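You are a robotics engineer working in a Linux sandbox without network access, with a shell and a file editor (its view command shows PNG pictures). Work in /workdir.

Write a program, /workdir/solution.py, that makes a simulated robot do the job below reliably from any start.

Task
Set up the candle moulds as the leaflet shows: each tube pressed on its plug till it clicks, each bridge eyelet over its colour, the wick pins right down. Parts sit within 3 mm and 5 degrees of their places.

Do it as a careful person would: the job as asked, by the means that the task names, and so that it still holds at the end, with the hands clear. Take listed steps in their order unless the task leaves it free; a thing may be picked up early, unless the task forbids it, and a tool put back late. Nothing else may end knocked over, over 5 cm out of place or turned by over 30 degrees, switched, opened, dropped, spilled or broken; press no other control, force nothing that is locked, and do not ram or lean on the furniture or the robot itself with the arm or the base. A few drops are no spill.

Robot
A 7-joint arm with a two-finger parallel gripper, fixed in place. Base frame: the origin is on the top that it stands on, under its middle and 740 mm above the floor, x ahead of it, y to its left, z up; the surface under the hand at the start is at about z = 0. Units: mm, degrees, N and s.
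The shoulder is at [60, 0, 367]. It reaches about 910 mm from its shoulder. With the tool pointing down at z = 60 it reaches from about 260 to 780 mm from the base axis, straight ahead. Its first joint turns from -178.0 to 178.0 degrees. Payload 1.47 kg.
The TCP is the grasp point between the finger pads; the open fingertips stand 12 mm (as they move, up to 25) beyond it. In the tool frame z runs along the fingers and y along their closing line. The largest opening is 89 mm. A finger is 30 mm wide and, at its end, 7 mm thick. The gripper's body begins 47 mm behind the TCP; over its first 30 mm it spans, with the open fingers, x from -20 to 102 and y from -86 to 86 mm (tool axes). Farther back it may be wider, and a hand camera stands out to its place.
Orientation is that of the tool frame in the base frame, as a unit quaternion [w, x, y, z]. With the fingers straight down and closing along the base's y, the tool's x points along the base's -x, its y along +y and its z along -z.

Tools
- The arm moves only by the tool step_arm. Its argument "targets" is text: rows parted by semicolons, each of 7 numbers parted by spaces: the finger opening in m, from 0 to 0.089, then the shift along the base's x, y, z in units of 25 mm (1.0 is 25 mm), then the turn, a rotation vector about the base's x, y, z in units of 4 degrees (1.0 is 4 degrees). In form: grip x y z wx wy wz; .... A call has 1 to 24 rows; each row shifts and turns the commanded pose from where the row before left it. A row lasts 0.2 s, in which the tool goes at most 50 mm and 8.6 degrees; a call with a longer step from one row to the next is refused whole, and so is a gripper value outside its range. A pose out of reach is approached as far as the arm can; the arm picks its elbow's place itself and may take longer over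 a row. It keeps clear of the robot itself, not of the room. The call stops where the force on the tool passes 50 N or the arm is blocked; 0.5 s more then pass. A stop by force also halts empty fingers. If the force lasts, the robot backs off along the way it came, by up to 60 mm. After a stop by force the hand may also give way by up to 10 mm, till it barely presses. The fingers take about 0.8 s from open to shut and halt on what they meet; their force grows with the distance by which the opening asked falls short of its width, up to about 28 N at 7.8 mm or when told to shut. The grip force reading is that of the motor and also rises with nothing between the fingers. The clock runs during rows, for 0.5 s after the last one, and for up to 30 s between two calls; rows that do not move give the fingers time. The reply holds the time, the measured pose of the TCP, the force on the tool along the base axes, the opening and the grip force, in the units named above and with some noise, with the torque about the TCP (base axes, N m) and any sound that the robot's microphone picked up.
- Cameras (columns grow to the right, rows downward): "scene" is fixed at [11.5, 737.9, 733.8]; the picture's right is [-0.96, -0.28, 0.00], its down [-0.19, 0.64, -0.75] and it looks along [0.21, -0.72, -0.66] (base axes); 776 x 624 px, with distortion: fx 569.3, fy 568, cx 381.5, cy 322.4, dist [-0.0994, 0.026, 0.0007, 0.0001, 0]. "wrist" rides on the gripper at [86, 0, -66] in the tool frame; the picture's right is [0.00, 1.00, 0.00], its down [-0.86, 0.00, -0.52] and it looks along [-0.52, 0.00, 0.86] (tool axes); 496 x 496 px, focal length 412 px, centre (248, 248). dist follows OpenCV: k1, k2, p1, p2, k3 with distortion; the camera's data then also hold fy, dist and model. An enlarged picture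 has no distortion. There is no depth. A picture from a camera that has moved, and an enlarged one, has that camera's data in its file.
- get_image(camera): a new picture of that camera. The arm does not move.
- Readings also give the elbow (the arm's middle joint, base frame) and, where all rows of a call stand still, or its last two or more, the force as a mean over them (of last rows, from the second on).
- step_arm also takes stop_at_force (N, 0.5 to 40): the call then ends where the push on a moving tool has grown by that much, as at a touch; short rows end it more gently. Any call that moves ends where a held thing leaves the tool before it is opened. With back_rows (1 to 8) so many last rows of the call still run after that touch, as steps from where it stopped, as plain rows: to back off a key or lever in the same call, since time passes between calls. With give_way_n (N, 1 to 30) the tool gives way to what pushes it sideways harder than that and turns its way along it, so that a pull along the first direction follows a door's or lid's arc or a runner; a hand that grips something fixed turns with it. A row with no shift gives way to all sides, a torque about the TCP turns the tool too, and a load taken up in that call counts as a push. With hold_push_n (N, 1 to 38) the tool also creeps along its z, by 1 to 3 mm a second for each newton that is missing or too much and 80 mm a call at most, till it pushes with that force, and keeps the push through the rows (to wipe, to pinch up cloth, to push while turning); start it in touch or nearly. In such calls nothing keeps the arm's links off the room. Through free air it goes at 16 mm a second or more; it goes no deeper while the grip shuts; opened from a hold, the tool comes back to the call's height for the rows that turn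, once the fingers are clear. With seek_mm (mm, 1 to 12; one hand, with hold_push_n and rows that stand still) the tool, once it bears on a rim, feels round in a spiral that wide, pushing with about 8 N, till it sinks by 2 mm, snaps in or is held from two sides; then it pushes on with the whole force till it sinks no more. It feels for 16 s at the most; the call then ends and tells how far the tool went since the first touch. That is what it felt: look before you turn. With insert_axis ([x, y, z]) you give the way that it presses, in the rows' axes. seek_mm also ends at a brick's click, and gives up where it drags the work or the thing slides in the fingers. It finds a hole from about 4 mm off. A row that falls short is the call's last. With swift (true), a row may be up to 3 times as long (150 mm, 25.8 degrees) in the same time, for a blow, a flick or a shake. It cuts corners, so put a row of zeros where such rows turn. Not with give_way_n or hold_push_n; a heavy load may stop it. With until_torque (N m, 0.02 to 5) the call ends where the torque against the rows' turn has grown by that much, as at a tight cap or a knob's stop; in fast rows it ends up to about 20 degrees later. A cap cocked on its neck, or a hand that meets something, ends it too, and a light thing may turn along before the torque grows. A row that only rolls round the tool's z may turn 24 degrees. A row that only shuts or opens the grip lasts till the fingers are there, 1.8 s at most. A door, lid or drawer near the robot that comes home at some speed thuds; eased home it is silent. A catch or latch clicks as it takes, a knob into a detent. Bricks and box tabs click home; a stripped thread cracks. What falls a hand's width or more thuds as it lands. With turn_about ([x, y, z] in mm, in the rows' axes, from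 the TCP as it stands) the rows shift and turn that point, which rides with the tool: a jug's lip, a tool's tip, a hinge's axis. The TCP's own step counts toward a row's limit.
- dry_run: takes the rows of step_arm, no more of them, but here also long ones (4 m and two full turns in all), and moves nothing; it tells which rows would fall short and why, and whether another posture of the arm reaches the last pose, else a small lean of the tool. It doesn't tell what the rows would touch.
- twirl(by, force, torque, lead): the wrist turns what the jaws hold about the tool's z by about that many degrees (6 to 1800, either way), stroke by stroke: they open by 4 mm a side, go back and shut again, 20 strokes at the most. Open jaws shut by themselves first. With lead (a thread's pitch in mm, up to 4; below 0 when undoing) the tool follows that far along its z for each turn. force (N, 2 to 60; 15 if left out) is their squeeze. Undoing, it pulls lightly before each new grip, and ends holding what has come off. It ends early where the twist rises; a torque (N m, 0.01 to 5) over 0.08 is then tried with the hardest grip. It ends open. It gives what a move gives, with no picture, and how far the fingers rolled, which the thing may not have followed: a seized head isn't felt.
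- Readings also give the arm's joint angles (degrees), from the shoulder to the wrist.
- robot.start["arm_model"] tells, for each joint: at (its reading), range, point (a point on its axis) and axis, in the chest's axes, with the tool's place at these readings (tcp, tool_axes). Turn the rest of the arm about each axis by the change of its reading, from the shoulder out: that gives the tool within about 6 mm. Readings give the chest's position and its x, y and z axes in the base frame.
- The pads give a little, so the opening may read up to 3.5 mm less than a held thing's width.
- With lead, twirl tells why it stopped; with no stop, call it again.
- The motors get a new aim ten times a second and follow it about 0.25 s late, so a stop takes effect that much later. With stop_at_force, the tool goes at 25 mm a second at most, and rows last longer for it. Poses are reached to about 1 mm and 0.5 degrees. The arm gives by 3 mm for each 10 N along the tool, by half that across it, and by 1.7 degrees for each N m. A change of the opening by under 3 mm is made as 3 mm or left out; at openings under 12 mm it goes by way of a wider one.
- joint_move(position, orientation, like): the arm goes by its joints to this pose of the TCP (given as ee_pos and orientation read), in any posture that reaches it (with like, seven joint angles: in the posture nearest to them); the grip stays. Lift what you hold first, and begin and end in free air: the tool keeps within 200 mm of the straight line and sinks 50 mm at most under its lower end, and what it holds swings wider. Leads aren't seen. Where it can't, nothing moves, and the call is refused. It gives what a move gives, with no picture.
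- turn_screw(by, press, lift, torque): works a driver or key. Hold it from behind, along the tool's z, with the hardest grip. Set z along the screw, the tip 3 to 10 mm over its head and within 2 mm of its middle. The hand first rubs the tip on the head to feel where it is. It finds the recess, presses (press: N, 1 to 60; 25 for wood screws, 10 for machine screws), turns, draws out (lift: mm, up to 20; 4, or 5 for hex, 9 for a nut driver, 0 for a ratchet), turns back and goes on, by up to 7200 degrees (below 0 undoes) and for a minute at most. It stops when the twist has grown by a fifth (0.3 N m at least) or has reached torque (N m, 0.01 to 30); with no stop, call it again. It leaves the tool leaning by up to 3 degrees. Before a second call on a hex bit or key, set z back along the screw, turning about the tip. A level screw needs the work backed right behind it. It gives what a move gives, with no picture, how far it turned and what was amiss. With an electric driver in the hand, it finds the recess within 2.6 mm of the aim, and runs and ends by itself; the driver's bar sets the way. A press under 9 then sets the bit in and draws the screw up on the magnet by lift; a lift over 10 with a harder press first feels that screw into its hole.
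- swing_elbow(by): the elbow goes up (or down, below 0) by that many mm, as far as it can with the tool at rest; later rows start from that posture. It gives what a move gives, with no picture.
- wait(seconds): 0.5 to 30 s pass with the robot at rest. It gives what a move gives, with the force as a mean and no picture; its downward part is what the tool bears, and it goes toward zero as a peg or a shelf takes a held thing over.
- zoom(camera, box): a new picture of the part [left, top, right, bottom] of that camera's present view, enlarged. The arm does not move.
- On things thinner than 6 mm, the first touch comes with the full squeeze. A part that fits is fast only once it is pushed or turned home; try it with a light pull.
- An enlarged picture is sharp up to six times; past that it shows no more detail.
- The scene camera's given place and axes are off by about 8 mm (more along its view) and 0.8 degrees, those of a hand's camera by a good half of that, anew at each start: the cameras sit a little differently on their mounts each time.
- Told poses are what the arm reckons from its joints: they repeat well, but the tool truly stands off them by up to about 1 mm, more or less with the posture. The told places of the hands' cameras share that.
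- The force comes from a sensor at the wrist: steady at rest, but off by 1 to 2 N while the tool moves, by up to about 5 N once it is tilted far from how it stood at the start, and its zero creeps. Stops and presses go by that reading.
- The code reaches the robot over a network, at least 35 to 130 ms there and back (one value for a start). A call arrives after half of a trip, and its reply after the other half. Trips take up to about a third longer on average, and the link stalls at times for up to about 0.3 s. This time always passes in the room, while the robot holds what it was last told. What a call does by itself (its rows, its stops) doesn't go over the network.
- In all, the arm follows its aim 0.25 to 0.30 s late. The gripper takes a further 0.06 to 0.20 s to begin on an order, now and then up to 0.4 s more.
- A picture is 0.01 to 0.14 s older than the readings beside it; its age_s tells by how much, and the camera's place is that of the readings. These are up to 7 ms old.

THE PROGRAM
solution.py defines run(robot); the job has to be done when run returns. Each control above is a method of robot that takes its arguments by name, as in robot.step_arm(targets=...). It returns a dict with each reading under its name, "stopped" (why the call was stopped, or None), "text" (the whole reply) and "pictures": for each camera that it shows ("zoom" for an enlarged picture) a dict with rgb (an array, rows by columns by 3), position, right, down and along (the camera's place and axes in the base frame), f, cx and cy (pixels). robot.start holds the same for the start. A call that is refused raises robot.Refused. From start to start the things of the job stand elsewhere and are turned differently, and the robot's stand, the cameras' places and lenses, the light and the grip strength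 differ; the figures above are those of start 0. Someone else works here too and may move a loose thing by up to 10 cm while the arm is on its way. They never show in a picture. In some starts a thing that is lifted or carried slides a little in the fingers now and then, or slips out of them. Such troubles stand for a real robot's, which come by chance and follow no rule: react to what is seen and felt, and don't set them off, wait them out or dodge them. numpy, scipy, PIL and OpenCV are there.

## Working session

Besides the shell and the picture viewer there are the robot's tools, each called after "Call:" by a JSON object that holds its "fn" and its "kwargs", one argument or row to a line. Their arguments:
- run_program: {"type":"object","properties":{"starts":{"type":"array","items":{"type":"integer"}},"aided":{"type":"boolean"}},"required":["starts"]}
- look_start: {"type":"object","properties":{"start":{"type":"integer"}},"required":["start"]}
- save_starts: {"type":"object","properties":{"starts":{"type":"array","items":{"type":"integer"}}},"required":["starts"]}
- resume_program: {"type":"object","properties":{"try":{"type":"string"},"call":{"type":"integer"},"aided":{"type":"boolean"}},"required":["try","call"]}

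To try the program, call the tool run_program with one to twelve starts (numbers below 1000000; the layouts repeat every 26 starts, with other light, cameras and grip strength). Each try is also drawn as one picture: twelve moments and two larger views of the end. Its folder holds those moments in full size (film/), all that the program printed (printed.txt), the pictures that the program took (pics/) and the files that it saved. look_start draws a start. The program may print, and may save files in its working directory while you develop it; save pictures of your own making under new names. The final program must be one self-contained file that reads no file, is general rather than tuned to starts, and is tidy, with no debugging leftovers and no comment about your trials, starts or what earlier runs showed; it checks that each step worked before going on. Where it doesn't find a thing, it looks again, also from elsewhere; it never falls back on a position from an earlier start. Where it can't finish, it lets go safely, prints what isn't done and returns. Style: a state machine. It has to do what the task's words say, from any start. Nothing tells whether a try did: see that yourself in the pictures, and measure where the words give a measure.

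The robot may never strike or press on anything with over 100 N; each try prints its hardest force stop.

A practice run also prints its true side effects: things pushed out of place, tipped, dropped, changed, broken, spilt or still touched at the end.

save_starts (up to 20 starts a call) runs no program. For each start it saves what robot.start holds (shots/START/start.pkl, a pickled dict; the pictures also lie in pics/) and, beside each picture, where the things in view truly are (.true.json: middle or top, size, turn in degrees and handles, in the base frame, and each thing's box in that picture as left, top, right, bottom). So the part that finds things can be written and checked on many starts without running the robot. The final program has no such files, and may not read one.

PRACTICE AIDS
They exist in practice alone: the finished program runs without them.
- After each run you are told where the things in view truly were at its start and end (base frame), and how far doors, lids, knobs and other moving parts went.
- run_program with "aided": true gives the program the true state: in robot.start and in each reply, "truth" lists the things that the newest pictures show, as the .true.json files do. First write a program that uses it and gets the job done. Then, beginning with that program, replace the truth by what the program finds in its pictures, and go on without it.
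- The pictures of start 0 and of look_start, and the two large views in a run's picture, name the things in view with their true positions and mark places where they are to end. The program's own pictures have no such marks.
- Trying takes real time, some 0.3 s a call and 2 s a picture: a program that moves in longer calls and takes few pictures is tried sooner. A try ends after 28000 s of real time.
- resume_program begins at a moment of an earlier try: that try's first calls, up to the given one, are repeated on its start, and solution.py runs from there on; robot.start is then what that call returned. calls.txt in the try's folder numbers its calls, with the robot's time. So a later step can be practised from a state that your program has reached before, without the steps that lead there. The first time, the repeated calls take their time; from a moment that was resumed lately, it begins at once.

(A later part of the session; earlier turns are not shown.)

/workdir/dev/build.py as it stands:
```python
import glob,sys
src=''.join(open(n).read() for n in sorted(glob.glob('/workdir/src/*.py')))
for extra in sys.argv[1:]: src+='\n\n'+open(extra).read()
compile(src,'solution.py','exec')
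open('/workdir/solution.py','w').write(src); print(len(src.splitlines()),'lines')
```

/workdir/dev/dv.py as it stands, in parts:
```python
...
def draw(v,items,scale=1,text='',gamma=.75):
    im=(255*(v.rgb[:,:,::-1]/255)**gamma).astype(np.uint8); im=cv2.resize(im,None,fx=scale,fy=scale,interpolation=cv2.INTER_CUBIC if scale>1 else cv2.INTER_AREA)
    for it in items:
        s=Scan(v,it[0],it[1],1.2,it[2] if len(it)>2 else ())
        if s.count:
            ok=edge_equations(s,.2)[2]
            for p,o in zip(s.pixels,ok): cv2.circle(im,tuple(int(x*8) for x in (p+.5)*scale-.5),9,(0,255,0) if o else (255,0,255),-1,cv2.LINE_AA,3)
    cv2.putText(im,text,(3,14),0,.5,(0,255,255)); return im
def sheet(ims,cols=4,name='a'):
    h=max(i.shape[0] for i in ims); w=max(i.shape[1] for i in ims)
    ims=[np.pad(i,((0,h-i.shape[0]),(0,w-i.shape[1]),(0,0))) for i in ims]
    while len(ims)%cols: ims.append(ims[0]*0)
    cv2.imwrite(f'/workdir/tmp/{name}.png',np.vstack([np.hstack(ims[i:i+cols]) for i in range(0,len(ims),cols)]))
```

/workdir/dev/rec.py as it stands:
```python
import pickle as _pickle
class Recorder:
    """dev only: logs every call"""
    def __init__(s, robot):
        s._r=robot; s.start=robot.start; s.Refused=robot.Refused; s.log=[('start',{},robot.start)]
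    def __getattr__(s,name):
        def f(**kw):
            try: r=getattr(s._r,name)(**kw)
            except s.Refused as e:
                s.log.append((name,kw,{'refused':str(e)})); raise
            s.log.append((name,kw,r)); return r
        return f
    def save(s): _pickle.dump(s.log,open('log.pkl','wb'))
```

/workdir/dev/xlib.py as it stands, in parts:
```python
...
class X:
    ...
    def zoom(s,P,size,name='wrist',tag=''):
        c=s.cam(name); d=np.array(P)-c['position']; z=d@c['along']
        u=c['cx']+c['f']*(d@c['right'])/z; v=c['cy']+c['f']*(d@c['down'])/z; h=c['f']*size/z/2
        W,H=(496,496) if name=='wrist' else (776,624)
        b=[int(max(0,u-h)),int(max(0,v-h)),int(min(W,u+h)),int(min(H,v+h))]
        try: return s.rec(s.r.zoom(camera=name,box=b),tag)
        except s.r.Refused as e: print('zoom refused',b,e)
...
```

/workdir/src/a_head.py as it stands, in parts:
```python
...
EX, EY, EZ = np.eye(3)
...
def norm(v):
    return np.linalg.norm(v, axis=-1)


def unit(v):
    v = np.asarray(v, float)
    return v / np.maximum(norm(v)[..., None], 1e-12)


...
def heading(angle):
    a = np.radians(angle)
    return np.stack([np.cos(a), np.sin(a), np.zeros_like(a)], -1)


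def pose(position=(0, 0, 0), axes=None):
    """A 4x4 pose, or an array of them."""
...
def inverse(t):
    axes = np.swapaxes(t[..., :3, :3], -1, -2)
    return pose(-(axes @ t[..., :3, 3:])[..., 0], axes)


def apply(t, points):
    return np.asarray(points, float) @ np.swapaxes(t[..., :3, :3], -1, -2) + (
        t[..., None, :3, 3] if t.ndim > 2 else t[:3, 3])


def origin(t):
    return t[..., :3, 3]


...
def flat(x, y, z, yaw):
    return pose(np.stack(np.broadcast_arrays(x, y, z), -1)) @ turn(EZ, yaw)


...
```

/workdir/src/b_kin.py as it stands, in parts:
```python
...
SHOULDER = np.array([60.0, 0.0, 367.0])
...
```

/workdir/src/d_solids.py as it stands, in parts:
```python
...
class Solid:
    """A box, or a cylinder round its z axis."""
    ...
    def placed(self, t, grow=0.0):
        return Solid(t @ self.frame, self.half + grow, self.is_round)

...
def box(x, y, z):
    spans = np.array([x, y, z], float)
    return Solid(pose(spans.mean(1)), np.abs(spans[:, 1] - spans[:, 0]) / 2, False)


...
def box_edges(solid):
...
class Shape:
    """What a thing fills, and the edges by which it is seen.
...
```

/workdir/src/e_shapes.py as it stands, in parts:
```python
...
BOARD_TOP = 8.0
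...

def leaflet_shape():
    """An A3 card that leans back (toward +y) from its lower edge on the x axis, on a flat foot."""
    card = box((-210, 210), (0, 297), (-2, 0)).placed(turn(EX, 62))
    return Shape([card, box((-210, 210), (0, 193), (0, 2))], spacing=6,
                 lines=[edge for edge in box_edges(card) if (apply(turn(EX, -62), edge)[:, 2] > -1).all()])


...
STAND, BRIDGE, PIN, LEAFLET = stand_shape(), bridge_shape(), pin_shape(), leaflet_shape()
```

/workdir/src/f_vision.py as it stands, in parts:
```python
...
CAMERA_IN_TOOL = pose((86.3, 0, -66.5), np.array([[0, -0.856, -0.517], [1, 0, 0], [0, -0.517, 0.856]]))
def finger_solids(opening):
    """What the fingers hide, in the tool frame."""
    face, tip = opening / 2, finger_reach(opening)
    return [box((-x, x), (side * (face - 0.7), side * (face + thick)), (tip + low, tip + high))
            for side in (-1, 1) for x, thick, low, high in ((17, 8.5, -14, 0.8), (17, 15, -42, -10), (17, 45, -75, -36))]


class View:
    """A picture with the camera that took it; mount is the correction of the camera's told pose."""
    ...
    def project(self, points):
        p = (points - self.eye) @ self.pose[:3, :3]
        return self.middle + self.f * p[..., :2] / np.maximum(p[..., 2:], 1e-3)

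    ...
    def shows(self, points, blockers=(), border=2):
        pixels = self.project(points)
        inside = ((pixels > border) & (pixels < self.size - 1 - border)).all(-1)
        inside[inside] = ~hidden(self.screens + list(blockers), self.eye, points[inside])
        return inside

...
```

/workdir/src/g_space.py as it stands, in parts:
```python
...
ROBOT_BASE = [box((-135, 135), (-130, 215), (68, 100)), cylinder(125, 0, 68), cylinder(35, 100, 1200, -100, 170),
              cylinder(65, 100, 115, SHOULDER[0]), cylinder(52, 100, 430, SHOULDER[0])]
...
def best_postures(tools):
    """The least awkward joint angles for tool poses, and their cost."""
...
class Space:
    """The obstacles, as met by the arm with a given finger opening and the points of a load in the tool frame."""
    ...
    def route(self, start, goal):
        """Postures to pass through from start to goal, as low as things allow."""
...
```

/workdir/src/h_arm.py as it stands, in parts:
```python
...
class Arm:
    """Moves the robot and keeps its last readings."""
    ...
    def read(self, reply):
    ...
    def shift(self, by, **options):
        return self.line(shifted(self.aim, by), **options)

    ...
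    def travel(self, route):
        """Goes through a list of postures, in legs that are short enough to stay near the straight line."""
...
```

View /workdir/tmp/a.png

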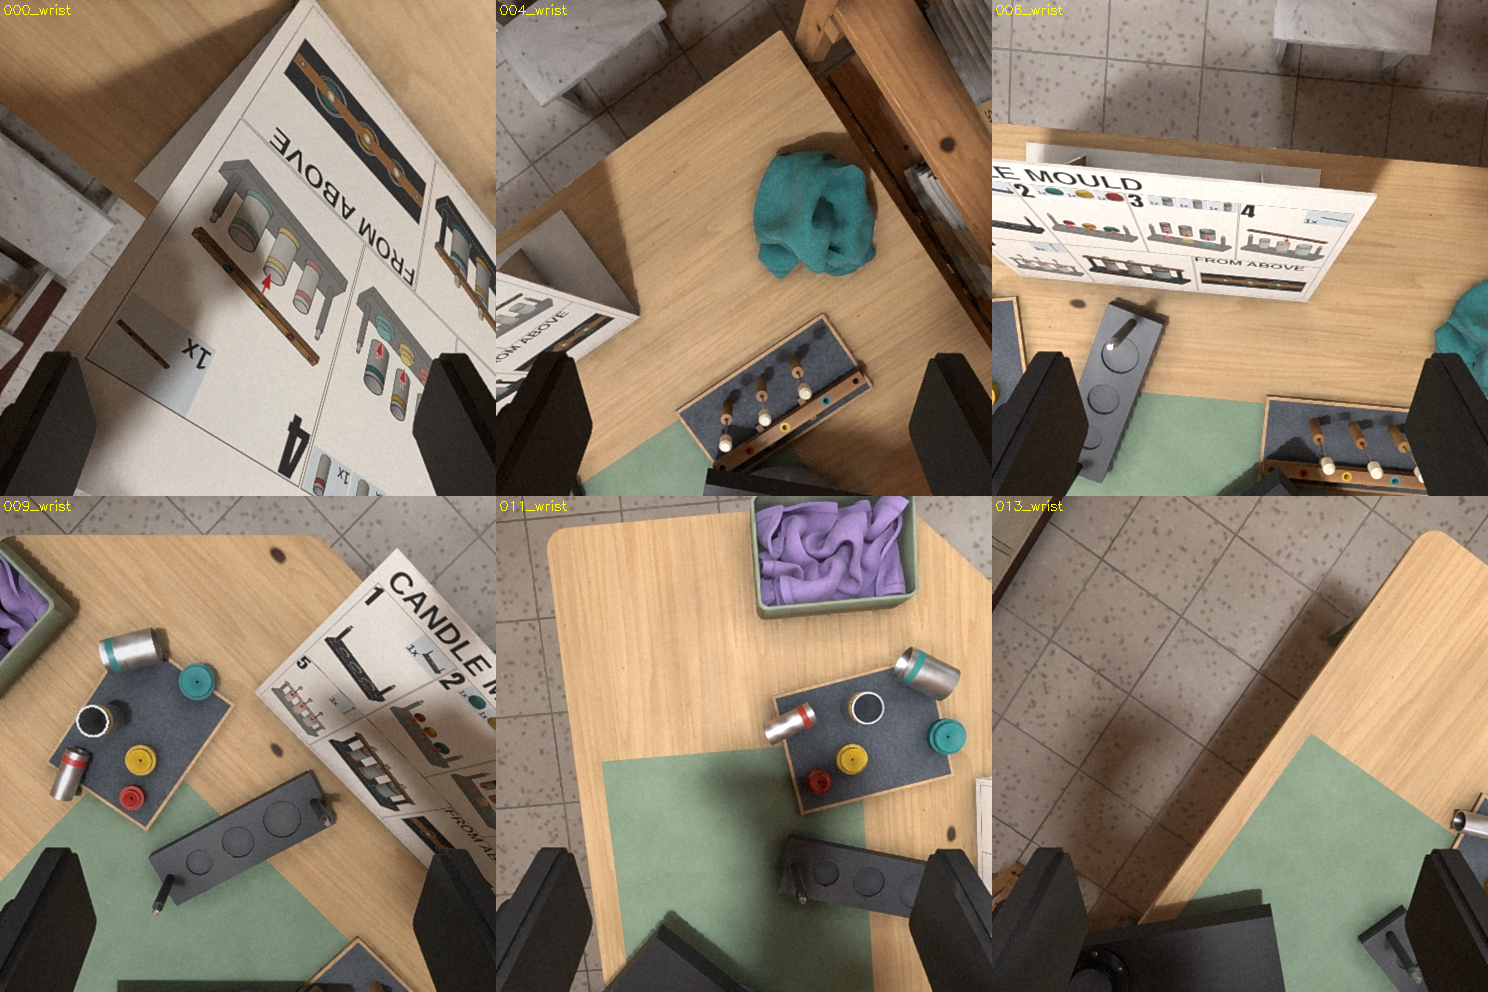

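```bash
cd /workdir && df -h . | tail -1 && cat > tmp/survey.py <<'E'
def run(robot):
    out=[]
    try:
        arm=Arm(robot)
        arm.shift((0,0,420-arm.tool[2,3]),step=40)
        sp=Space([box((-1500,1500),(-1500,1500),(0,300))],89)
        az=[-80,-40,0,40,80]
        if arm.joints[0]>0: az=az[::-1]
        truth={}
        for a in az:
            h=heading(a)
            e=SHOULDER*[1,1,0]+500*h+600*EZ; zz=unit(SHOULDER*[1,1,0]+395*h-e); x=np.cross(-h,-EZ); C=pose(e,np.stack([x,np.cross(zz,x),zz],-1))
            q,c=best_postures(C@inverse(CAMERA_IN_TOOL))
            arm.travel(sp.route(arm.joints,q))
            r=robot.get_image(camera='wrist')
            tiles=[robot.zoom(camera='wrist',box=[i,j,i+166,j+166])['pictures']['zoom'] for j in (0,165,330) for i in (0,165,330)]
            out.append(dict(az=a,tool=arm.tool,joints=arm.joints,pic=r['pictures']['wrist'],tiles=tiles,truth=r['truth']))
    except Trouble as e: print(e)
    _pickle.dump(out,open('survey.pkl','wb'))
E
python dev/build.py dev/rec.py tmp/survey.py
```

```text
/dev/vda        252G  1.7G   80G   2% /
849 lines
```

Call:
{"fn": "run_program", "kwargs": {
  "starts": [0,1,3,5,7,8,9,11,13,14,16,17],
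  "aided": true
}}

```text
start 0: the program ran to its end; ended at 17 s after 56 calls; force stops 0; side effects: none; picture: runs/010_start0/film.png
truly, at the start (base frame, mm): candle mould stand middle [283.0, 79.0, 62.0], turned -73.0 degrees; red mould plug middle [119.0, 319.0, 16.0], turned -142.0 degrees; wick pin middle [225.0, -151.0, 63.0], turned -90.0 degrees; yellow mould plug middle [243.0, 290.0, 19.0], turned 171.0 degrees; wick pin middle [225.0, -211.0, 63.0], turned -90.0 degrees; teal mould plug middle [315.0, 305.0, 19.0], turned -90.0 degrees; wick pin middle [225.0, -271.0, 63.0], turned -90.0 degrees; pin bridge middle [155.0, -210.0, 21.0], turned -90.0 degrees; slim mould tube middle [179.0, 406.0, 24.0], turned -96.0 degrees; middle mould tube middle [240.0, 395.0, 43.0], turned -90.0 degrees; stout mould tube middle [306.0, 411.0, 32.0], turned -66.0 degrees; tube board middle [245.0, 350.0, 4.0], turned -90.0 degrees; purple towel middle [211.0, 621.0, 28.0], its own corners [[150.0, 677.0, 55.0], [118.0, 568.0, 33.0], [268.0, 558.0, 38.0], [302.0, 674.0, 8.0]], 18% lying open; green linen box middle [210.0, 620.0, 35.0], turned -90.0 degrees; leaflet middle [492.0, 106.0, 133.0], turned -94.0 degrees
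truly, at the end (base frame, mm): candle mould stand middle [283.0, 79.0, 62.0], turned -73.0 degrees; red mould plug middle [119.0, 319.0, 16.0], turned -142.0 degrees; wick pin middle [225.0, -151.0, 63.0], turned -90.0 degrees; yellow mould plug middle [243.0, 290.0, 19.0], turned 171.0 degrees; wick pin middle [225.0, -211.0, 63.0], turned -90.0 degrees; teal mould plug middle [315.0, 305.0, 19.0], turned -90.0 degrees; wick pin middle [225.0, -271.0, 63.0], turned -90.0 degrees; pin bridge middle [155.0, -210.0, 21.0], turned -90.0 degrees; slim mould tube middle [179.0, 406.0, 24.0], turned -96.0 degrees; middle mould tube middle [240.0, 395.0, 43.0], turned -90.0 degrees; stout mould tube middle [306.0, 411.0, 32.0], turned -66.0 degrees; banded pack of pillowcases middle [-22.0, -686.0, 228.0], turned 179.0 degrees; banded pack of sheets middle [354.0, -718.0, 265.0], turned -177.0 degrees; banded pack of pillowcases middle [-22.0, -686.0, 193.0], turned -178.0 degrees

start 1: the program ran to its end; ended at 17 s after 57 calls; force stops 0; side effects: none; picture: runs/010_start1/film.png
truly, at the start (base frame, mm): candle mould stand middle [321.0, -258.0, 62.0], turned -91.0 degrees; red mould plug middle [200.0, -8.0, 19.0], turned -147.0 degrees; wick pin middle [225.0, -500.0, 63.0], turned -78.0 degrees; yellow mould plug middle [271.0, -29.0, 19.0], turned 2.0 degrees; wick pin middle [238.0, -558.0, 63.0], turned -78.0 degrees; teal mould plug middle [365.0, -45.0, 19.0], turned -90.0 degrees; wick pin middle [250.0, -617.0, 63.0], turned -78.0 degrees; pin bridge middle [170.0, -572.0, 21.0], turned -78.0 degrees; slim mould tube middle [188.0, 53.0, 24.0], turned -53.0 degrees; middle mould tube middle [282.0, 46.0, 28.0], turned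 -121.0 degrees; stout mould tube middle [397.0, 40.0, 32.0], turned 179.0 degrees; leaflet middle [531.0, -236.0, 133.0], turned -92.0 degrees; tube board middle [295.0, 0.0, 4.0], turned -90.0 degrees
truly, at the end (base frame, mm): candle mould stand middle [321.0, -258.0, 62.0], turned -91.0 degrees; red mould plug middle [200.0, -8.0, 19.0], turned -147.0 degrees; wick pin middle [225.0, -500.0, 63.0], turned -78.0 degrees; yellow mould plug middle [271.0, -29.0, 19.0], turned 2.0 degrees; wick pin middle [238.0, -558.0, 63.0], turned -78.0 degrees; teal mould plug middle [365.0, -45.0, 19.0], turned -90.0 degrees; wick pin middle [250.0, -617.0, 63.0], turned -78.0 degrees; pin bridge middle [170.0, -572.0, 21.0], turned -78.0 degrees; slim mould tube middle [188.0, 53.0, 24.0], turned -53.0 degrees; middle mould tube middle [282.0, 46.0, 28.0], turned -121.0 degrees; stout mould tube middle [397.0, 40.0, 32.0], turned 179.0 degrees

start 3: the program ran to its end; ended at 18 s after 57 calls; force stops 0; side effects: none; picture: runs/010_start3/film.png
truly, at the start (base frame, mm): candle mould stand middle [463.0, 18.0, 62.0], turned -135.0 degrees; red mould plug middle [591.0, 226.0, 19.0], turned -178.0 degrees; wick pin middle [252.0, -110.0, 63.0], turned -139.0 degrees; yellow mould plug middle [605.0, 121.0, 19.0], turned 62.0 degrees; wick pin middle [207.0, -149.0, 63.0], turned -139.0 degrees; teal mould plug middle [677.0, 89.0, 18.0], turned -32.0 degrees; wick pin middle [161.0, -188.0, 63.0], turned -139.0 degrees; pin bridge middle [162.0, -96.0, 21.0], turned -139.0 degrees; slim mould tube middle [571.0, 294.0, 24.0], turned -58.0 degrees; middle mould tube middle [661.0, 251.0, 43.0], turned -135.0 degrees; stout mould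 tube middle [714.0, 198.0, 43.0], turned -135.0 degrees; leaflet middle [633.0, -152.0, 133.0], turned -135.0 degrees; pin board middle [185.0, -122.0, 27.0], turned -139.0 degrees
truly, at the end (base frame, mm): candle mould stand middle [463.0, 18.0, 62.0], turned -135.0 degrees; red mould plug middle [591.0, 226.0, 19.0], turned -178.0 degrees; wick pin middle [252.0, -110.0, 63.0], turned -139.0 degrees; yellow mould plug middle [605.0, 121.0, 19.0], turned 62.0 degrees; wick pin middle [207.0, -149.0, 63.0], turned -139.0 degrees; teal mould plug middle [677.0, 89.0, 18.0], turned -32.0 degrees; wick pin middle [161.0, -188.0, 63.0], turned -139.0 degrees; pin bridge middle [162.0, -96.0, 21.0], turned -139.0 degrees; slim mould tube middle [571.0, 294.0, 24.0], turned -58.0 degrees; middle mould tube middle [661.0, 251.0, 43.0], turned -135.0 degrees; stout mould tube middle [714.0, 198.0, 43.0], turned -135.0 degrees

start 5: the program ran to its end; ended at 17 s after 56 calls; force stops 0; side effects: none; picture: runs/010_start5/film.png
truly, at the start (base frame, mm): candle mould stand middle [281.0, 0.0, 62.0], turned -74.0 degrees; wick pin middle [183.0, -246.0, 63.0], turned -83.0 degrees; yellow mould plug middle [240.0, 205.0, 19.0], turned -90.0 degrees; wick pin middle [190.0, -306.0, 63.0], turned -83.0 degrees; teal mould plug middle [315.0, 205.0, 19.0], turned -90.0 degrees; wick pin middle [198.0, -366.0, 63.0], turned -83.0 degrees; pin bridge middle [121.0, -314.0, 21.0], turned -83.0 degrees; middle mould tube middle [224.0, 289.0, 28.0], turned -172.0 degrees; stout mould tube middle [355.0, 289.0, 32.0], turned 43.0 degrees; pin board middle [156.0, -309.0, 27.0], turned -83.0 degrees; teal t-shirt middle [390.0, -513.0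, 30.0], its own corners (two of the hem, then the upper outer ends) [[336.0, -529.0, 1.0], [349.0, -467.0, 1.0], [372.0, -417.0, 1.0], [435.0, -531.0, 1.0]], the middle of its top edge [378.0, -462.0, 33.0], 21% lying open
truly, at the end (base frame, mm): candle mould stand middle [281.0, 0.0, 62.0], turned -74.0 degrees; red mould plug middle [181.0, 174.0, 19.0], turned -95.0 degrees; wick pin middle [183.0, -246.0, 63.0], turned -83.0 degrees; yellow mould plug middle [240.0, 205.0, 19.0], turned -90.0 degrees; wick pin middle [190.0, -306.0, 63.0], turned -83.0 degrees; teal mould plug middle [315.0, 205.0, 19.0], turned -90.0 degrees; wick pin middle [198.0, -366.0, 63.0], turned -83.0 degrees; pin bridge middle [121.0, -314.0, 21.0], turned -83.0 degrees; slim mould tube middle [148.0, 317.0, 24.0], turned -74.0 degrees; middle mould tube middle [224.0, 289.0, 28.0], turned -172.0 degrees; stout mould tube middle [355.0, 289.0, 32.0], turned 43.0 degrees

start 7: the program ran to its end; ended at 19 s after 56 calls; force stops 0; side effects: none; picture: runs/010_start7/film.png
truly, at the start (base frame, mm): candle mould stand middle [306.0, 162.0, 62.0], turned -180.0 degrees; red mould plug middle [223.0, 336.0, 19.0], turned -87.0 degrees; wick pin middle [275.0, -96.0, 63.0], turned -94.0 degrees; yellow mould plug middle [298.0, 341.0, 19.0], turned -87.0 degrees; wick pin middle [271.0, -156.0, 63.0], turned -94.0 degrees; teal mould plug middle [406.0, 350.0, 19.0], turned 170.0 degrees; wick pin middle [267.0, -216.0, 63.0], turned -94.0 degrees; pin bridge middle [202.0, -151.0, 21.0], turned -94.0 degrees; slim mould tube middle [194.0, 440.0, 24.0], turned -58.0 degrees; middle mould tube middle [289.0, 401.0, 28.0], turned -67.0 degrees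; stout mould tube middle [368.0, 435.0, 43.0], turned -87.0 degrees; tube board middle [301.0, 386.0, 4.0], turned -87.0 degrees; leaflet middle [553.0, 160.0, 133.0], turned -89.0 degrees
truly, at the end (base frame, mm): candle mould stand middle [306.0, 162.0, 62.0], turned -180.0 degrees; red mould plug middle [223.0, 336.0, 19.0], turned -87.0 degrees; wick pin middle [275.0, -96.0, 63.0], turned -94.0 degrees; yellow mould plug middle [298.0, 341.0, 19.0], turned -87.0 degrees; wick pin middle [271.0, -156.0, 63.0], turned -94.0 degrees; teal mould plug middle [406.0, 350.0, 19.0], turned 170.0 degrees; wick pin middle [267.0, -216.0, 63.0], turned -94.0 degrees; pin bridge middle [202.0, -151.0, 21.0], turned -94.0 degrees; slim mould tube middle [194.0, 440.0, 24.0], turned -58.0 degrees; middle mould tube middle [289.0, 401.0, 28.0], turned -67.0 degrees; stout mould tube middle [368.0, 435.0, 43.0], turned -87.0 degrees; banded pack of pillowcases middle [28.0, -636.0, 228.0], turned 179.0 degrees; banded pack of pillowcases middle [28.0, -636.0, 193.0], turned -178.0 degrees; banded pack of pillowcases middle [28.0, -636.0, 158.0], turned -178.0 degrees; banded pack of sheets middle [404.0, -668.0, 265.0], turned -177.0 degrees

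start 8: the program ran to its end; ended at 19 s after 56 calls; force stops 0; side effects: none; picture: runs/010_start8/film.png
truly, at the start (base frame, mm): candle mould stand middle [296.0, 86.0, 62.0], turned 15.0 degrees; red mould plug middle [221.0, 292.0, 19.0], turned 83.0 degrees; wick pin middle [246.0, -201.0, 63.0], turned -87.0 degrees; yellow mould plug middle [290.0, 255.0, 19.0], turned -90.0 degrees; wick pin middle [249.0, -261.0, 63.0], turned -87.0 degrees; teal mould plug middle [365.0, 255.0, 19.0], turned -90.0 degrees; wick pin middle [253.0, -321.0, 63.0], turned -87.0 degrees; pin bridge middle [180.0, -264.0, 21.0], turned -87.0 degrees; slim mould tube middle [183.0, 347.0, 24.0], turned -79.0 degrees; middle mould tube middle [290.0, 345.0, 43.0], turned -90.0 degrees; stout mould tube middle [365.0, 345.0, 43.0], turned -90.0 degrees; leaflet middle [555.0, 40.0, 133.0], turned -90.0 degrees; pin board middle [215.0, -262.0, 27.0], turned -87.0 degrees
truly, at the end (base frame, mm): candle mould stand middle [296.0, 86.0, 62.0], turned 15.0 degrees; red mould plug middle [221.0, 292.0, 19.0], turned 83.0 degrees; wick pin middle [246.0, -201.0, 63.0], turned -87.0 degrees; yellow mould plug middle [290.0, 255.0, 19.0], turned -90.0 degrees; wick pin middle [249.0, -261.0, 63.0], turned -87.0 degrees; teal mould plug middle [365.0, 255.0, 19.0], turned -90.0 degrees; wick pin middle [253.0, -321.0, 63.0], turned -87.0 degrees; pin bridge middle [180.0, -264.0, 21.0], turned -87.0 degrees; slim mould tube middle [183.0, 347.0, 24.0], turned -79.0 degrees; middle mould tube middle [290.0, 345.0, 43.0], turned -90.0 degrees; stout mould tube middle [365.0, 345.0, 43.0], turned -90.0 degrees

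start 9: the program ran to its end; ended at 15 s after 56 calls; force stops 0; side effects: none; picture: runs/010_start9/film.png
truly, at the start (base frame, mm): candle mould stand middle [288.0, -107.0, 62.0], turned -138.0 degrees; red mould plug middle [329.0, 143.0, 19.0], turned -79.0 degrees; wick pin middle [87.0, -230.0, 63.0], turned -135.0 degrees; yellow mould plug middle [422.0, 73.0, 19.0], turned -120.0 degrees; wick pin middle [45.0, -272.0, 63.0], turned -135.0 degrees; teal mould plug middle [480.0, 35.0, 19.0], turned -134.0 degrees; wick pin middle [3.0, -315.0, 63.0], turned -135.0 degrees; slim mould tube middle [402.0, 198.0, 24.0], turned -114.0 degrees; middle mould tube middle [458.0, 136.0, 28.0], turned 175.0 degrees; stout mould tube middle [556.0, 70.0, 32.0], turned -148.0 degrees; tube board middle [460.0, 116.0, 4.0], turned -134.0 degrees; purple towel middle [624.0, 325.0, 28.0], its own corners [[621.0, 408.0, 55.0], [520.0, 354.0, 33.0], [620.0, 240.0, 38.0], [726.0, 298.0, 8.0]], 18% lying open; green linen box middle [622.0, 325.0, 35.0], turned -135.0 degrees
truly, at the end (base frame, mm): candle mould stand middle [288.0, -107.0, 62.0], turned -138.0 degrees; red mould plug middle [329.0, 143.0, 19.0], turned -79.0 degrees; wick pin middle [87.0, -230.0, 63.0], turned -135.0 degrees; yellow mould plug middle [422.0, 73.0, 19.0], turned -120.0 degrees; wick pin middle [45.0, -272.0, 63.0], turned -135.0 degrees; teal mould plug middle [480.0, 35.0, 19.0], turned -134.0 degrees; wick pin middle [3.0, -315.0, 63.0], turned -135.0 degrees; pin bridge middle [-4.0, -223.0, 21.0], turned -135.0 degrees; slim mould tube middle [402.0, 198.0, 24.0], turned -114.0 degrees; middle mould tube middle [458.0, 136.0, 28.0], turned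 175.0 degrees; stout mould tube middle [556.0, 70.0, 32.0], turned -148.0 degrees

start 11: the program ran to its end; ended at 18 s after 56 calls; force stops 0; side effects: none; picture: runs/010_start11/film.png
truly, at the start (base frame, mm): candle mould stand middle [359.0, 11.0, 62.0], turned -61.0 degrees; red mould plug middle [421.0, 169.0, 19.0], turned -125.0 degrees; wick pin middle [123.0, -195.0, 63.0], turned -135.0 degrees; yellow mould plug middle [476.0, 155.0, 19.0], turned -131.0 degrees; wick pin middle [80.0, -237.0, 63.0], turned -135.0 degrees; teal mould plug middle [586.0, 73.0, 19.0], turned 13.0 degrees; wick pin middle [38.0, -279.0, 63.0], turned -135.0 degrees; pin bridge middle [32.0, -187.0, 21.0], turned -135.0 degrees; slim mould tube middle [456.0, 255.0, 24.0], turned -108.0 degrees; middle mould tube middle [534.0, 199.0, 43.0], turned -125.0 degrees; stout mould tube middle [626.0, 160.0, 32.0], turned -167.0 degrees; leaflet middle [491.0, -223.0, 133.0], turned -135.0 degrees; teal t-shirt middle [54.0, -497.0, 30.0], its own corners (two of the hem, then the upper outer ends) [[5.0, -471.0, 1.0], [58.0, -435.0, 1.0], [109.0, -417.0, 1.0], [73.0, -541.0, 1.0]], the middle of its top edge [82.0, -453.0, 33.0], 21% lying open; pin board middle [57.0, -212.0, 27.0], turned -135.0 degrees
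truly, at the end (base frame, mm): candle mould stand middle [359.0, 11.0, 62.0], turned -61.0 degrees; red mould plug middle [421.0, 169.0, 19.0], turned -125.0 degrees; wick pin middle [123.0, -195.0, 63.0], turned -135.0 degrees; yellow mould plug middle [476.0, 155.0, 19.0], turned -131.0 degrees; wick pin middle [80.0, -237.0, 63.0], turned -135.0 degrees; teal mould plug middle [586.0, 73.0, 19.0], turned 13.0 degrees; wick pin middle [38.0, -279.0, 63.0], turned -135.0 degrees; pin bridge middle [32.0, -187.0, 21.0], turned -135.0 degrees; slim mould tube middle [456.0, 255.0, 24.0], turned -108.0 degrees; middle mould tube middle [534.0, 199.0, 43.0], turned -125.0 degrees; stout mould tube middle [626.0, 160.0, 32.0], turned -167.0 degrees

start 13: the program ran to its end; ended at 14 s after 56 calls; force stops 0; side effects: none; picture: runs/010_start13/film.png
truly, at the start (base frame, mm): candle mould stand middle [323.0, -366.0, 62.0], turned -95.0 degrees; red mould plug middle [228.0, -207.0, 15.0], turned 24.0 degrees; wick pin middle [249.0, -601.0, 63.0], turned -84.0 degrees; yellow mould plug middle [293.0, -136.0, 19.0], turned -82.0 degrees; wick pin middle [256.0, -660.0, 63.0], turned -84.0 degrees; teal mould plug middle [362.0, -167.0, 19.0], turned -89.0 degrees; wick pin middle [263.0, -720.0, 63.0], turned -84.0 degrees; pin bridge middle [187.0, -667.0, 21.0], turned -84.0 degrees; slim mould tube middle [212.0, -119.0, 24.0], turned -44.0 degrees; middle mould tube middle [280.0, -47.0, 43.0], turned -82.0 degrees; stout mould tube middle [350.0, -61.0, 32.0], turned -83.0 degrees; pin board middle [222.0, -663.0, 27.0], turned -84.0 degrees
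truly, at the end (base frame, mm): candle mould stand middle [323.0, -366.0, 62.0], turned -95.0 degrees; red mould plug middle [228.0, -207.0, 15.0], turned 24.0 degrees; wick pin middle [249.0, -601.0, 63.0], turned -84.0 degrees; yellow mould plug middle [293.0, -136.0, 19.0], turned -82.0 degrees; wick pin middle [256.0, -660.0, 63.0], turned -84.0 degrees; teal mould plug middle [362.0, -167.0, 19.0], turned -89.0 degrees; wick pin middle [263.0, -720.0, 63.0], turned -84.0 degrees; pin bridge middle [187.0, -667.0, 21.0], turned -84.0 degrees; slim mould tube middle [212.0, -119.0, 24.0], turned -44.0 degrees; middle mould tube middle [280.0, -47.0, 43.0], turned -82.0 degrees; stout mould tube middle [350.0, -61.0, 32.0], turned -83.0 degrees

start 14: the program ran to its end; ended at 18 s after 56 calls; force stops 0; side effects: none; picture: runs/010_start14/film.png
truly, at the start (base frame, mm): candle mould stand middle [277.0, 6.0, 62.0], turned -88.0 degrees; red mould plug middle [173.0, 149.0, 16.0], turned -120.0 degrees; wick pin middle [184.0, -251.0, 63.0], turned -81.0 degrees; yellow mould plug middle [252.0, 216.0, 19.0], turned 8.0 degrees; wick pin middle [193.0, -310.0, 63.0], turned -81.0 degrees; teal mould plug middle [359.0, 204.0, 19.0], turned 89.0 degrees; wick pin middle [203.0, -369.0, 63.0], turned -81.0 degrees; slim mould tube middle [149.0, 268.0, 24.0], turned -96.0 degrees; middle mould tube middle [253.0, 293.0, 28.0], turned -126.0 degrees; stout mould tube middle [344.0, 298.0, 32.0], turned 169.0 degrees; leaflet middle [485.0, -84.0, 133.0], turned -96.0 degrees; tube board middle [245.0, 250.0, 4.0], turned -90.0 degrees
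truly, at the end (base frame, mm): candle mould stand middle [277.0, 6.0, 62.0], turned -88.0 degrees; red mould plug middle [173.0, 149.0, 16.0], turned -120.0 degrees; wick pin middle [184.0, -251.0, 63.0], turned -81.0 degrees; yellow mould plug middle [252.0, 216.0, 19.0], turned 8.0 degrees; wick pin middle [193.0, -310.0, 63.0], turned -81.0 degrees; teal mould plug middle [359.0, 204.0, 19.0], turned 89.0 degrees; wick pin middle [203.0, -369.0, 63.0], turned -81.0 degrees; pin bridge middle [125.0, -320.0, 21.0], turned -81.0 degrees; slim mould tube middle [149.0, 268.0, 24.0], turned -96.0 degrees; middle mould tube middle [253.0, 293.0, 28.0], turned -126.0 degrees; stout mould tube middle [344.0, 298.0, 32.0], turned 169.0 degrees

start 16: the program ran to its end; ended at 17 s after 56 calls; force stops 0; side effects: none; picture: runs/010_start16/film.png
truly, at the start (base frame, mm): candle mould stand middle [279.0, -88.0, 62.0], turned -136.0 degrees; red mould plug middle [324.0, 146.0, 19.0], turned 54.0 degrees; wick pin middle [88.0, -230.0, 63.0], turned -136.0 degrees; yellow mould plug middle [402.0, 133.0, 19.0], turned -166.0 degrees; wick pin middle [45.0, -272.0, 63.0], turned -136.0 degrees; teal mould plug middle [479.0, 22.0, 19.0], turned -118.0 degrees; wick pin middle [2.0, -313.0, 63.0], turned -136.0 degrees; slim mould tube middle [385.0, 209.0, 24.0], turned -67.0 degrees; middle mould tube middle [520.0, 155.0, 28.0], turned -156.0 degrees; stout mould tube middle [589.0, -16.0, 24.0], turned 89.0 degrees; tube board middle [462.0, 130.0, 4.0], turned -135.0 degrees; leaflet middle [449.0, -235.0, 133.0], turned -138.0 degrees; purple towel middle [624.0, 325.0, 28.0], its own corners [[621.0, 408.0, 55.0], [520.0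, 354.0, 33.0], [620.0, 240.0, 38.0], [726.0, 298.0, 8.0]], 18% lying open; green linen box middle [622.0, 325.0, 35.0], turned -135.0 degrees
truly, at the end (base frame, mm): candle mould stand middle [279.0, -88.0, 62.0], turned -136.0 degrees; red mould plug middle [324.0, 146.0, 19.0], turned 54.0 degrees; wick pin middle [88.0, -230.0, 63.0], turned -136.0 degrees; yellow mould plug middle [402.0, 133.0, 19.0], turned -166.0 degrees; wick pin middle [45.0, -272.0, 63.0], turned -136.0 degrees; teal mould plug middle [479.0, 22.0, 19.0], turned -118.0 degrees; wick pin middle [2.0, -313.0, 63.0], turned -136.0 degrees; pin bridge middle [-3.0, -221.0, 21.0], turned -136.0 degrees; slim mould tube middle [385.0, 209.0, 24.0], turned -67.0 degrees; middle mould tube middle [520.0, 155.0, 28.0], turned -156.0 degrees; stout mould tube middle [589.0, -16.0, 24.0], turned 89.0 degrees

start 17: the program ran to its end; ended at 16 s after 46 calls; force stops 1, the hardest at 61 N; side effects: none; picture: runs/010_start17/film.png
truly, at the start (base frame, mm): candle mould stand middle [310.0, 233.0, 62.0], turned -95.0 degrees; red mould plug middle [187.0, 424.0, 19.0], turned 160.0 degrees; wick pin middle [257.0, 0.0, 63.0], turned -86.0 degrees; yellow mould plug middle [290.0, 455.0, 19.0], turned -90.0 degrees; wick pin middle [262.0, -60.0, 63.0], turned -86.0 degrees; teal mould plug middle [399.0, 457.0, 19.0], turned 3.0 degrees; wick pin middle [266.0, -120.0, 63.0], turned -86.0 degrees; pin bridge middle [192.0, -64.0, 21.0], turned -86.0 degrees; slim mould tube middle [189.0, 513.0, 24.0], turned -94.0 degrees; middle mould tube middle [290.0, 545.0, 43.0], turned -90.0 degrees; stout mould tube middle [391.0, 560.0, 32.0], turned -137.0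 degrees; tube board middle [295.0, 500.0, 4.0], turned -90.0 degrees
truly, at the end (base frame, mm): candle mould stand middle [310.0, 233.0, 62.0], turned -95.0 degrees; red mould plug middle [187.0, 424.0, 19.0], turned 160.0 degrees; wick pin middle [257.0, 0.0, 63.0], turned -86.0 degrees; yellow mould plug middle [290.0, 455.0, 19.0], turned -90.0 degrees; wick pin middle [262.0, -60.0, 63.0], turned -86.0 degrees; teal mould plug middle [399.0, 457.0, 19.0], turned 3.0 degrees; wick pin middle [266.0, -120.0, 63.0], turned -86.0 degrees; pin bridge middle [192.0, -64.0, 21.0], turned -86.0 degrees; slim mould tube middle [189.0, 513.0, 24.0], turned -94.0 degrees; middle mould tube middle [290.0, 545.0, 43.0], turned -90.0 degrees; stout mould tube middle [391.0, 560.0, 32.0], turned -137.0 degrees; banded pack of sheets middle [404.0, -568.0, 265.0], turned -177.0 degrees; banded pack of sheets middle [406.0, -568.0, 215.0], turned 178.0 degrees; banded pack of sheets middle [406.0, -568.0, 165.0], turned 177.0 degrees; banded pack of pillowcases middle [28.0, -536.0, 228.0], turned 179.0 degrees; banded pack of pillowcases middle [28.0, -536.0, 193.0], turned -178.0 degrees
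the arm stopped on its way: the force on the tool passed its limit at 61 N (the readings are from after the stop); the commanded pose is now the measured one
```

```bash
cd /workdir && ls runs/010_start17/film | head -20; python - <<'E'
import pickle,cv2,numpy as np,glob
S=pickle.load(open('runs/010_start17/survey.pkl','rb'))
S13=pickle.load(open('runs/010_start13/survey.pkl','rb'))
S7=pickle.load(open('runs/010_start7/survey.pkl','rb'))
f=sorted(glob.glob('runs/010_start17/film/*'))
a=cv2.resize(cv2.imread(f[-1]),(660,496)); b=cv2.resize(cv2.imread(f[-2]),(660,496))
top=np.hstack([a,b]); bot=np.hstack([S[-1]['pic']['rgb'][:,:,::-1],S7[-1]['pic']['rgb'][:,:,::-1],cv2.resize(S13[0]['pic']['rgb'][:,:,::-1],(328,496))])
cv2.imwrite('tmp/a.png',np.vstack([top,bot]))
E
```

```text
00_0s.png
01_0s.png
02_5s.png
03_5s.png
04_5s.png
05_10s.png
06_10s.png
07_16s.png
08_16s.png
09_16s.png
10_16s.png
11_16s.png
```

View /workdir/tmp/a.png

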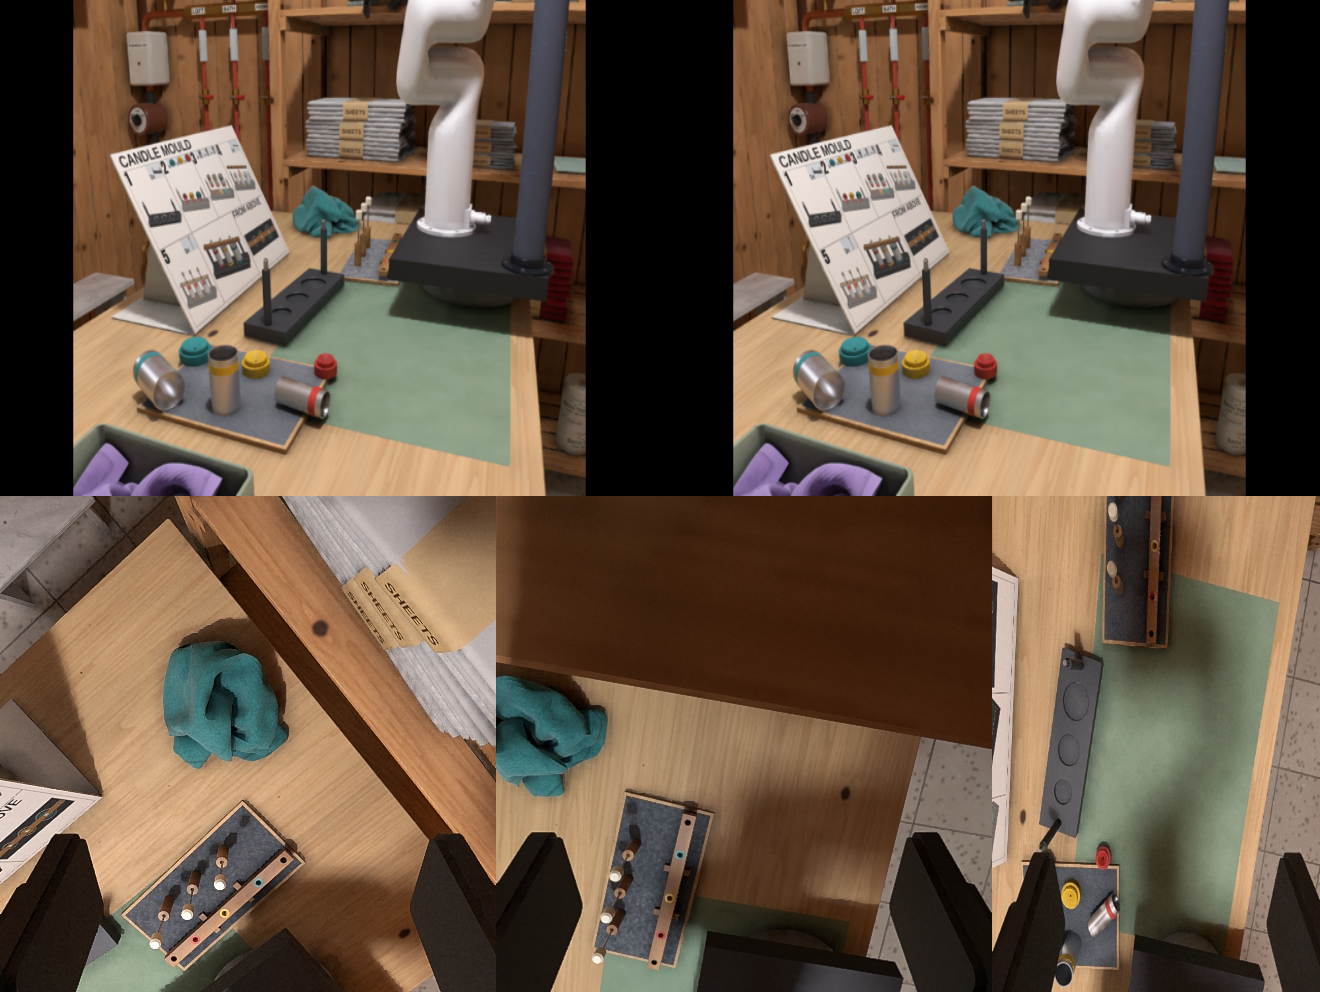

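```bash
cd /workdir
python - <<'E'
s=open('/workdir/src/e_shapes.py').read()
s=s.replace('''def leaflet_shape():''','''def board_shape(length, width, solids=(), rings=(), barrels=()):
    """A felt board with a wooden rim."""
    slab = box((-length / 2, length / 2), (-width / 2, width / 2), (0, BOARD_TOP))
    felt = Solid(slab.frame, slab.half - [5, 5, 0], False)
    lines = [edge for edge in box_edges(felt) if edge[:, 2].min() > 0]
    return Shape([slab, *solids], rings, barrels, lines, spacing=4)


def leaflet_shape():''')
open('/workdir/src/e_shapes.py','w').write(s)
E
cat > dev/sv.py <<'E'
exec(open('/workdir/dev/dv.py').read())
STARTS=[0,1,3,5,7,8,9,11,13,14,16,17]
def load(s,run='010'):
    S=pickle.load(open(f'/workdir/runs/{run}_start{s}/survey.pkl','rb')); truth={}
    for e in S:
        scr=[x.placed(e['tool']) for x in finger_solids(89)]+ROBOT_BASE
        e['view']=View(e['pic'],None,scr); e['tv']=[View(t,None,scr) for t in e['tiles']]
        for t in e['truth']:
            if 'centre' in t: truth[t['name'] if t['name']!='wick pin' else 'pin%d'%round(t['centre'][1])]=t
    return S,truth
E
python - <<'E'
exec(open('/workdir/dev/sv.py').read())
ims=[]
for s in (0,8,13):
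    S,tr=load(s)
    t=tr['leaflet']; print(t)
    L=flat(*t['centre'][:2],0,t['yaw'])@pose((0,-96.5,0))
    for e in S:
        if e['view'].shows(np.array([t['centre']]),border=80)[0]:
            ims.append(draw(e['view'],[(LEAFLET,L)],1,str(s))); break
    t=tr['pin board']; print(t,tr['pin bridge'])
    P=np.array(t['centre']); best=min((v for e in S for v in e['tv']),key=lambda v:norm(v.project(P)-248))
    ims.append(draw(best,[(board_shape(270,140),flat(*P[:2],0,t['yaw']))],1,str(s)))
sheet([ims[i] for i in (0,2,4,1,3,5)] if len(ims)==6 else ims,3)
E
```

```text
{'name': 'leaflet', 'centre': [492.0, 106.0, 133.0], 'size': [420.0, 193.0, 265.0], 'yaw': -94.0, 'tilt': 0, 'foot_top_z': [0.0, 265.0]}Traceback (most recent call last):
  File "<stdin>", line 10, in <module>
KeyError: 'pin board'
```

View /workdir/tmp/a.png

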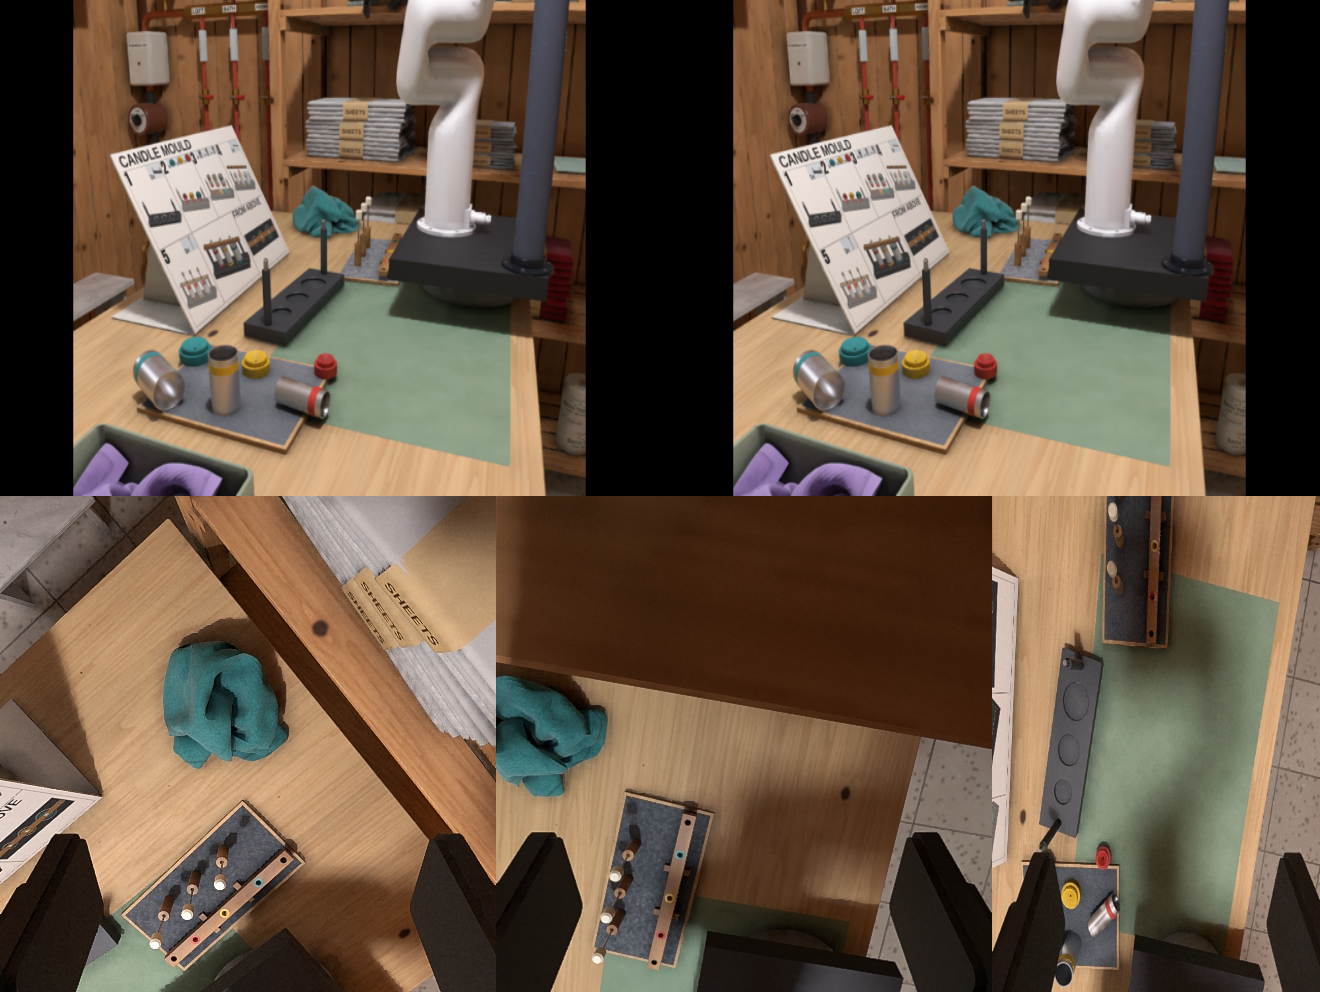

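```bash
cd /workdir && cat >> dev/sv.py <<'E'
def truth_poses(tr):
    out={}
    def fl(n): t=tr[n]; return flat(*t['centre'][:2],0,t['yaw'])
    out['stand']=fl('candle mould stand'); out['leaflet']=fl('leaflet')@pose((0,-96.5,0))
    if 'tube board' in tr: out['tube board']=fl('tube board')
    pins=[t for n,t in tr.items() if n.startswith('pin-') or n[3:].isdigit()]
    out['pin board']=flat(*np.mean([p['centre'][:2] for p in pins],0),0,pins[0]['yaw'])@pose((0,-35,0))
    return out
E
python - <<'E'
exec(open('/workdir/dev/sv.py').read())
ims=[]
for s in (0,8,16):
    S,tr=load(s); tp=truth_poses(tr)
    P=apply(tp['leaflet'],(0,70,130)); v=min((e['view'] for e in S),key=lambda v:norm(v.project(P)-248))
    ims.append(draw(v,[(LEAFLET,tp['leaflet'])],1,str(s)))
    P=origin(tp['pin board']); best=min((v for e in S for v in e['tv']),key=lambda v:norm(v.project(P)-248))
    ims.append(draw(best,[(board_shape(270,140),tp['pin board'])],1,str(s)))
sheet([ims[i] for i in (0,2,4,1,3,5)],3)
E
```

```text
(no output)
```

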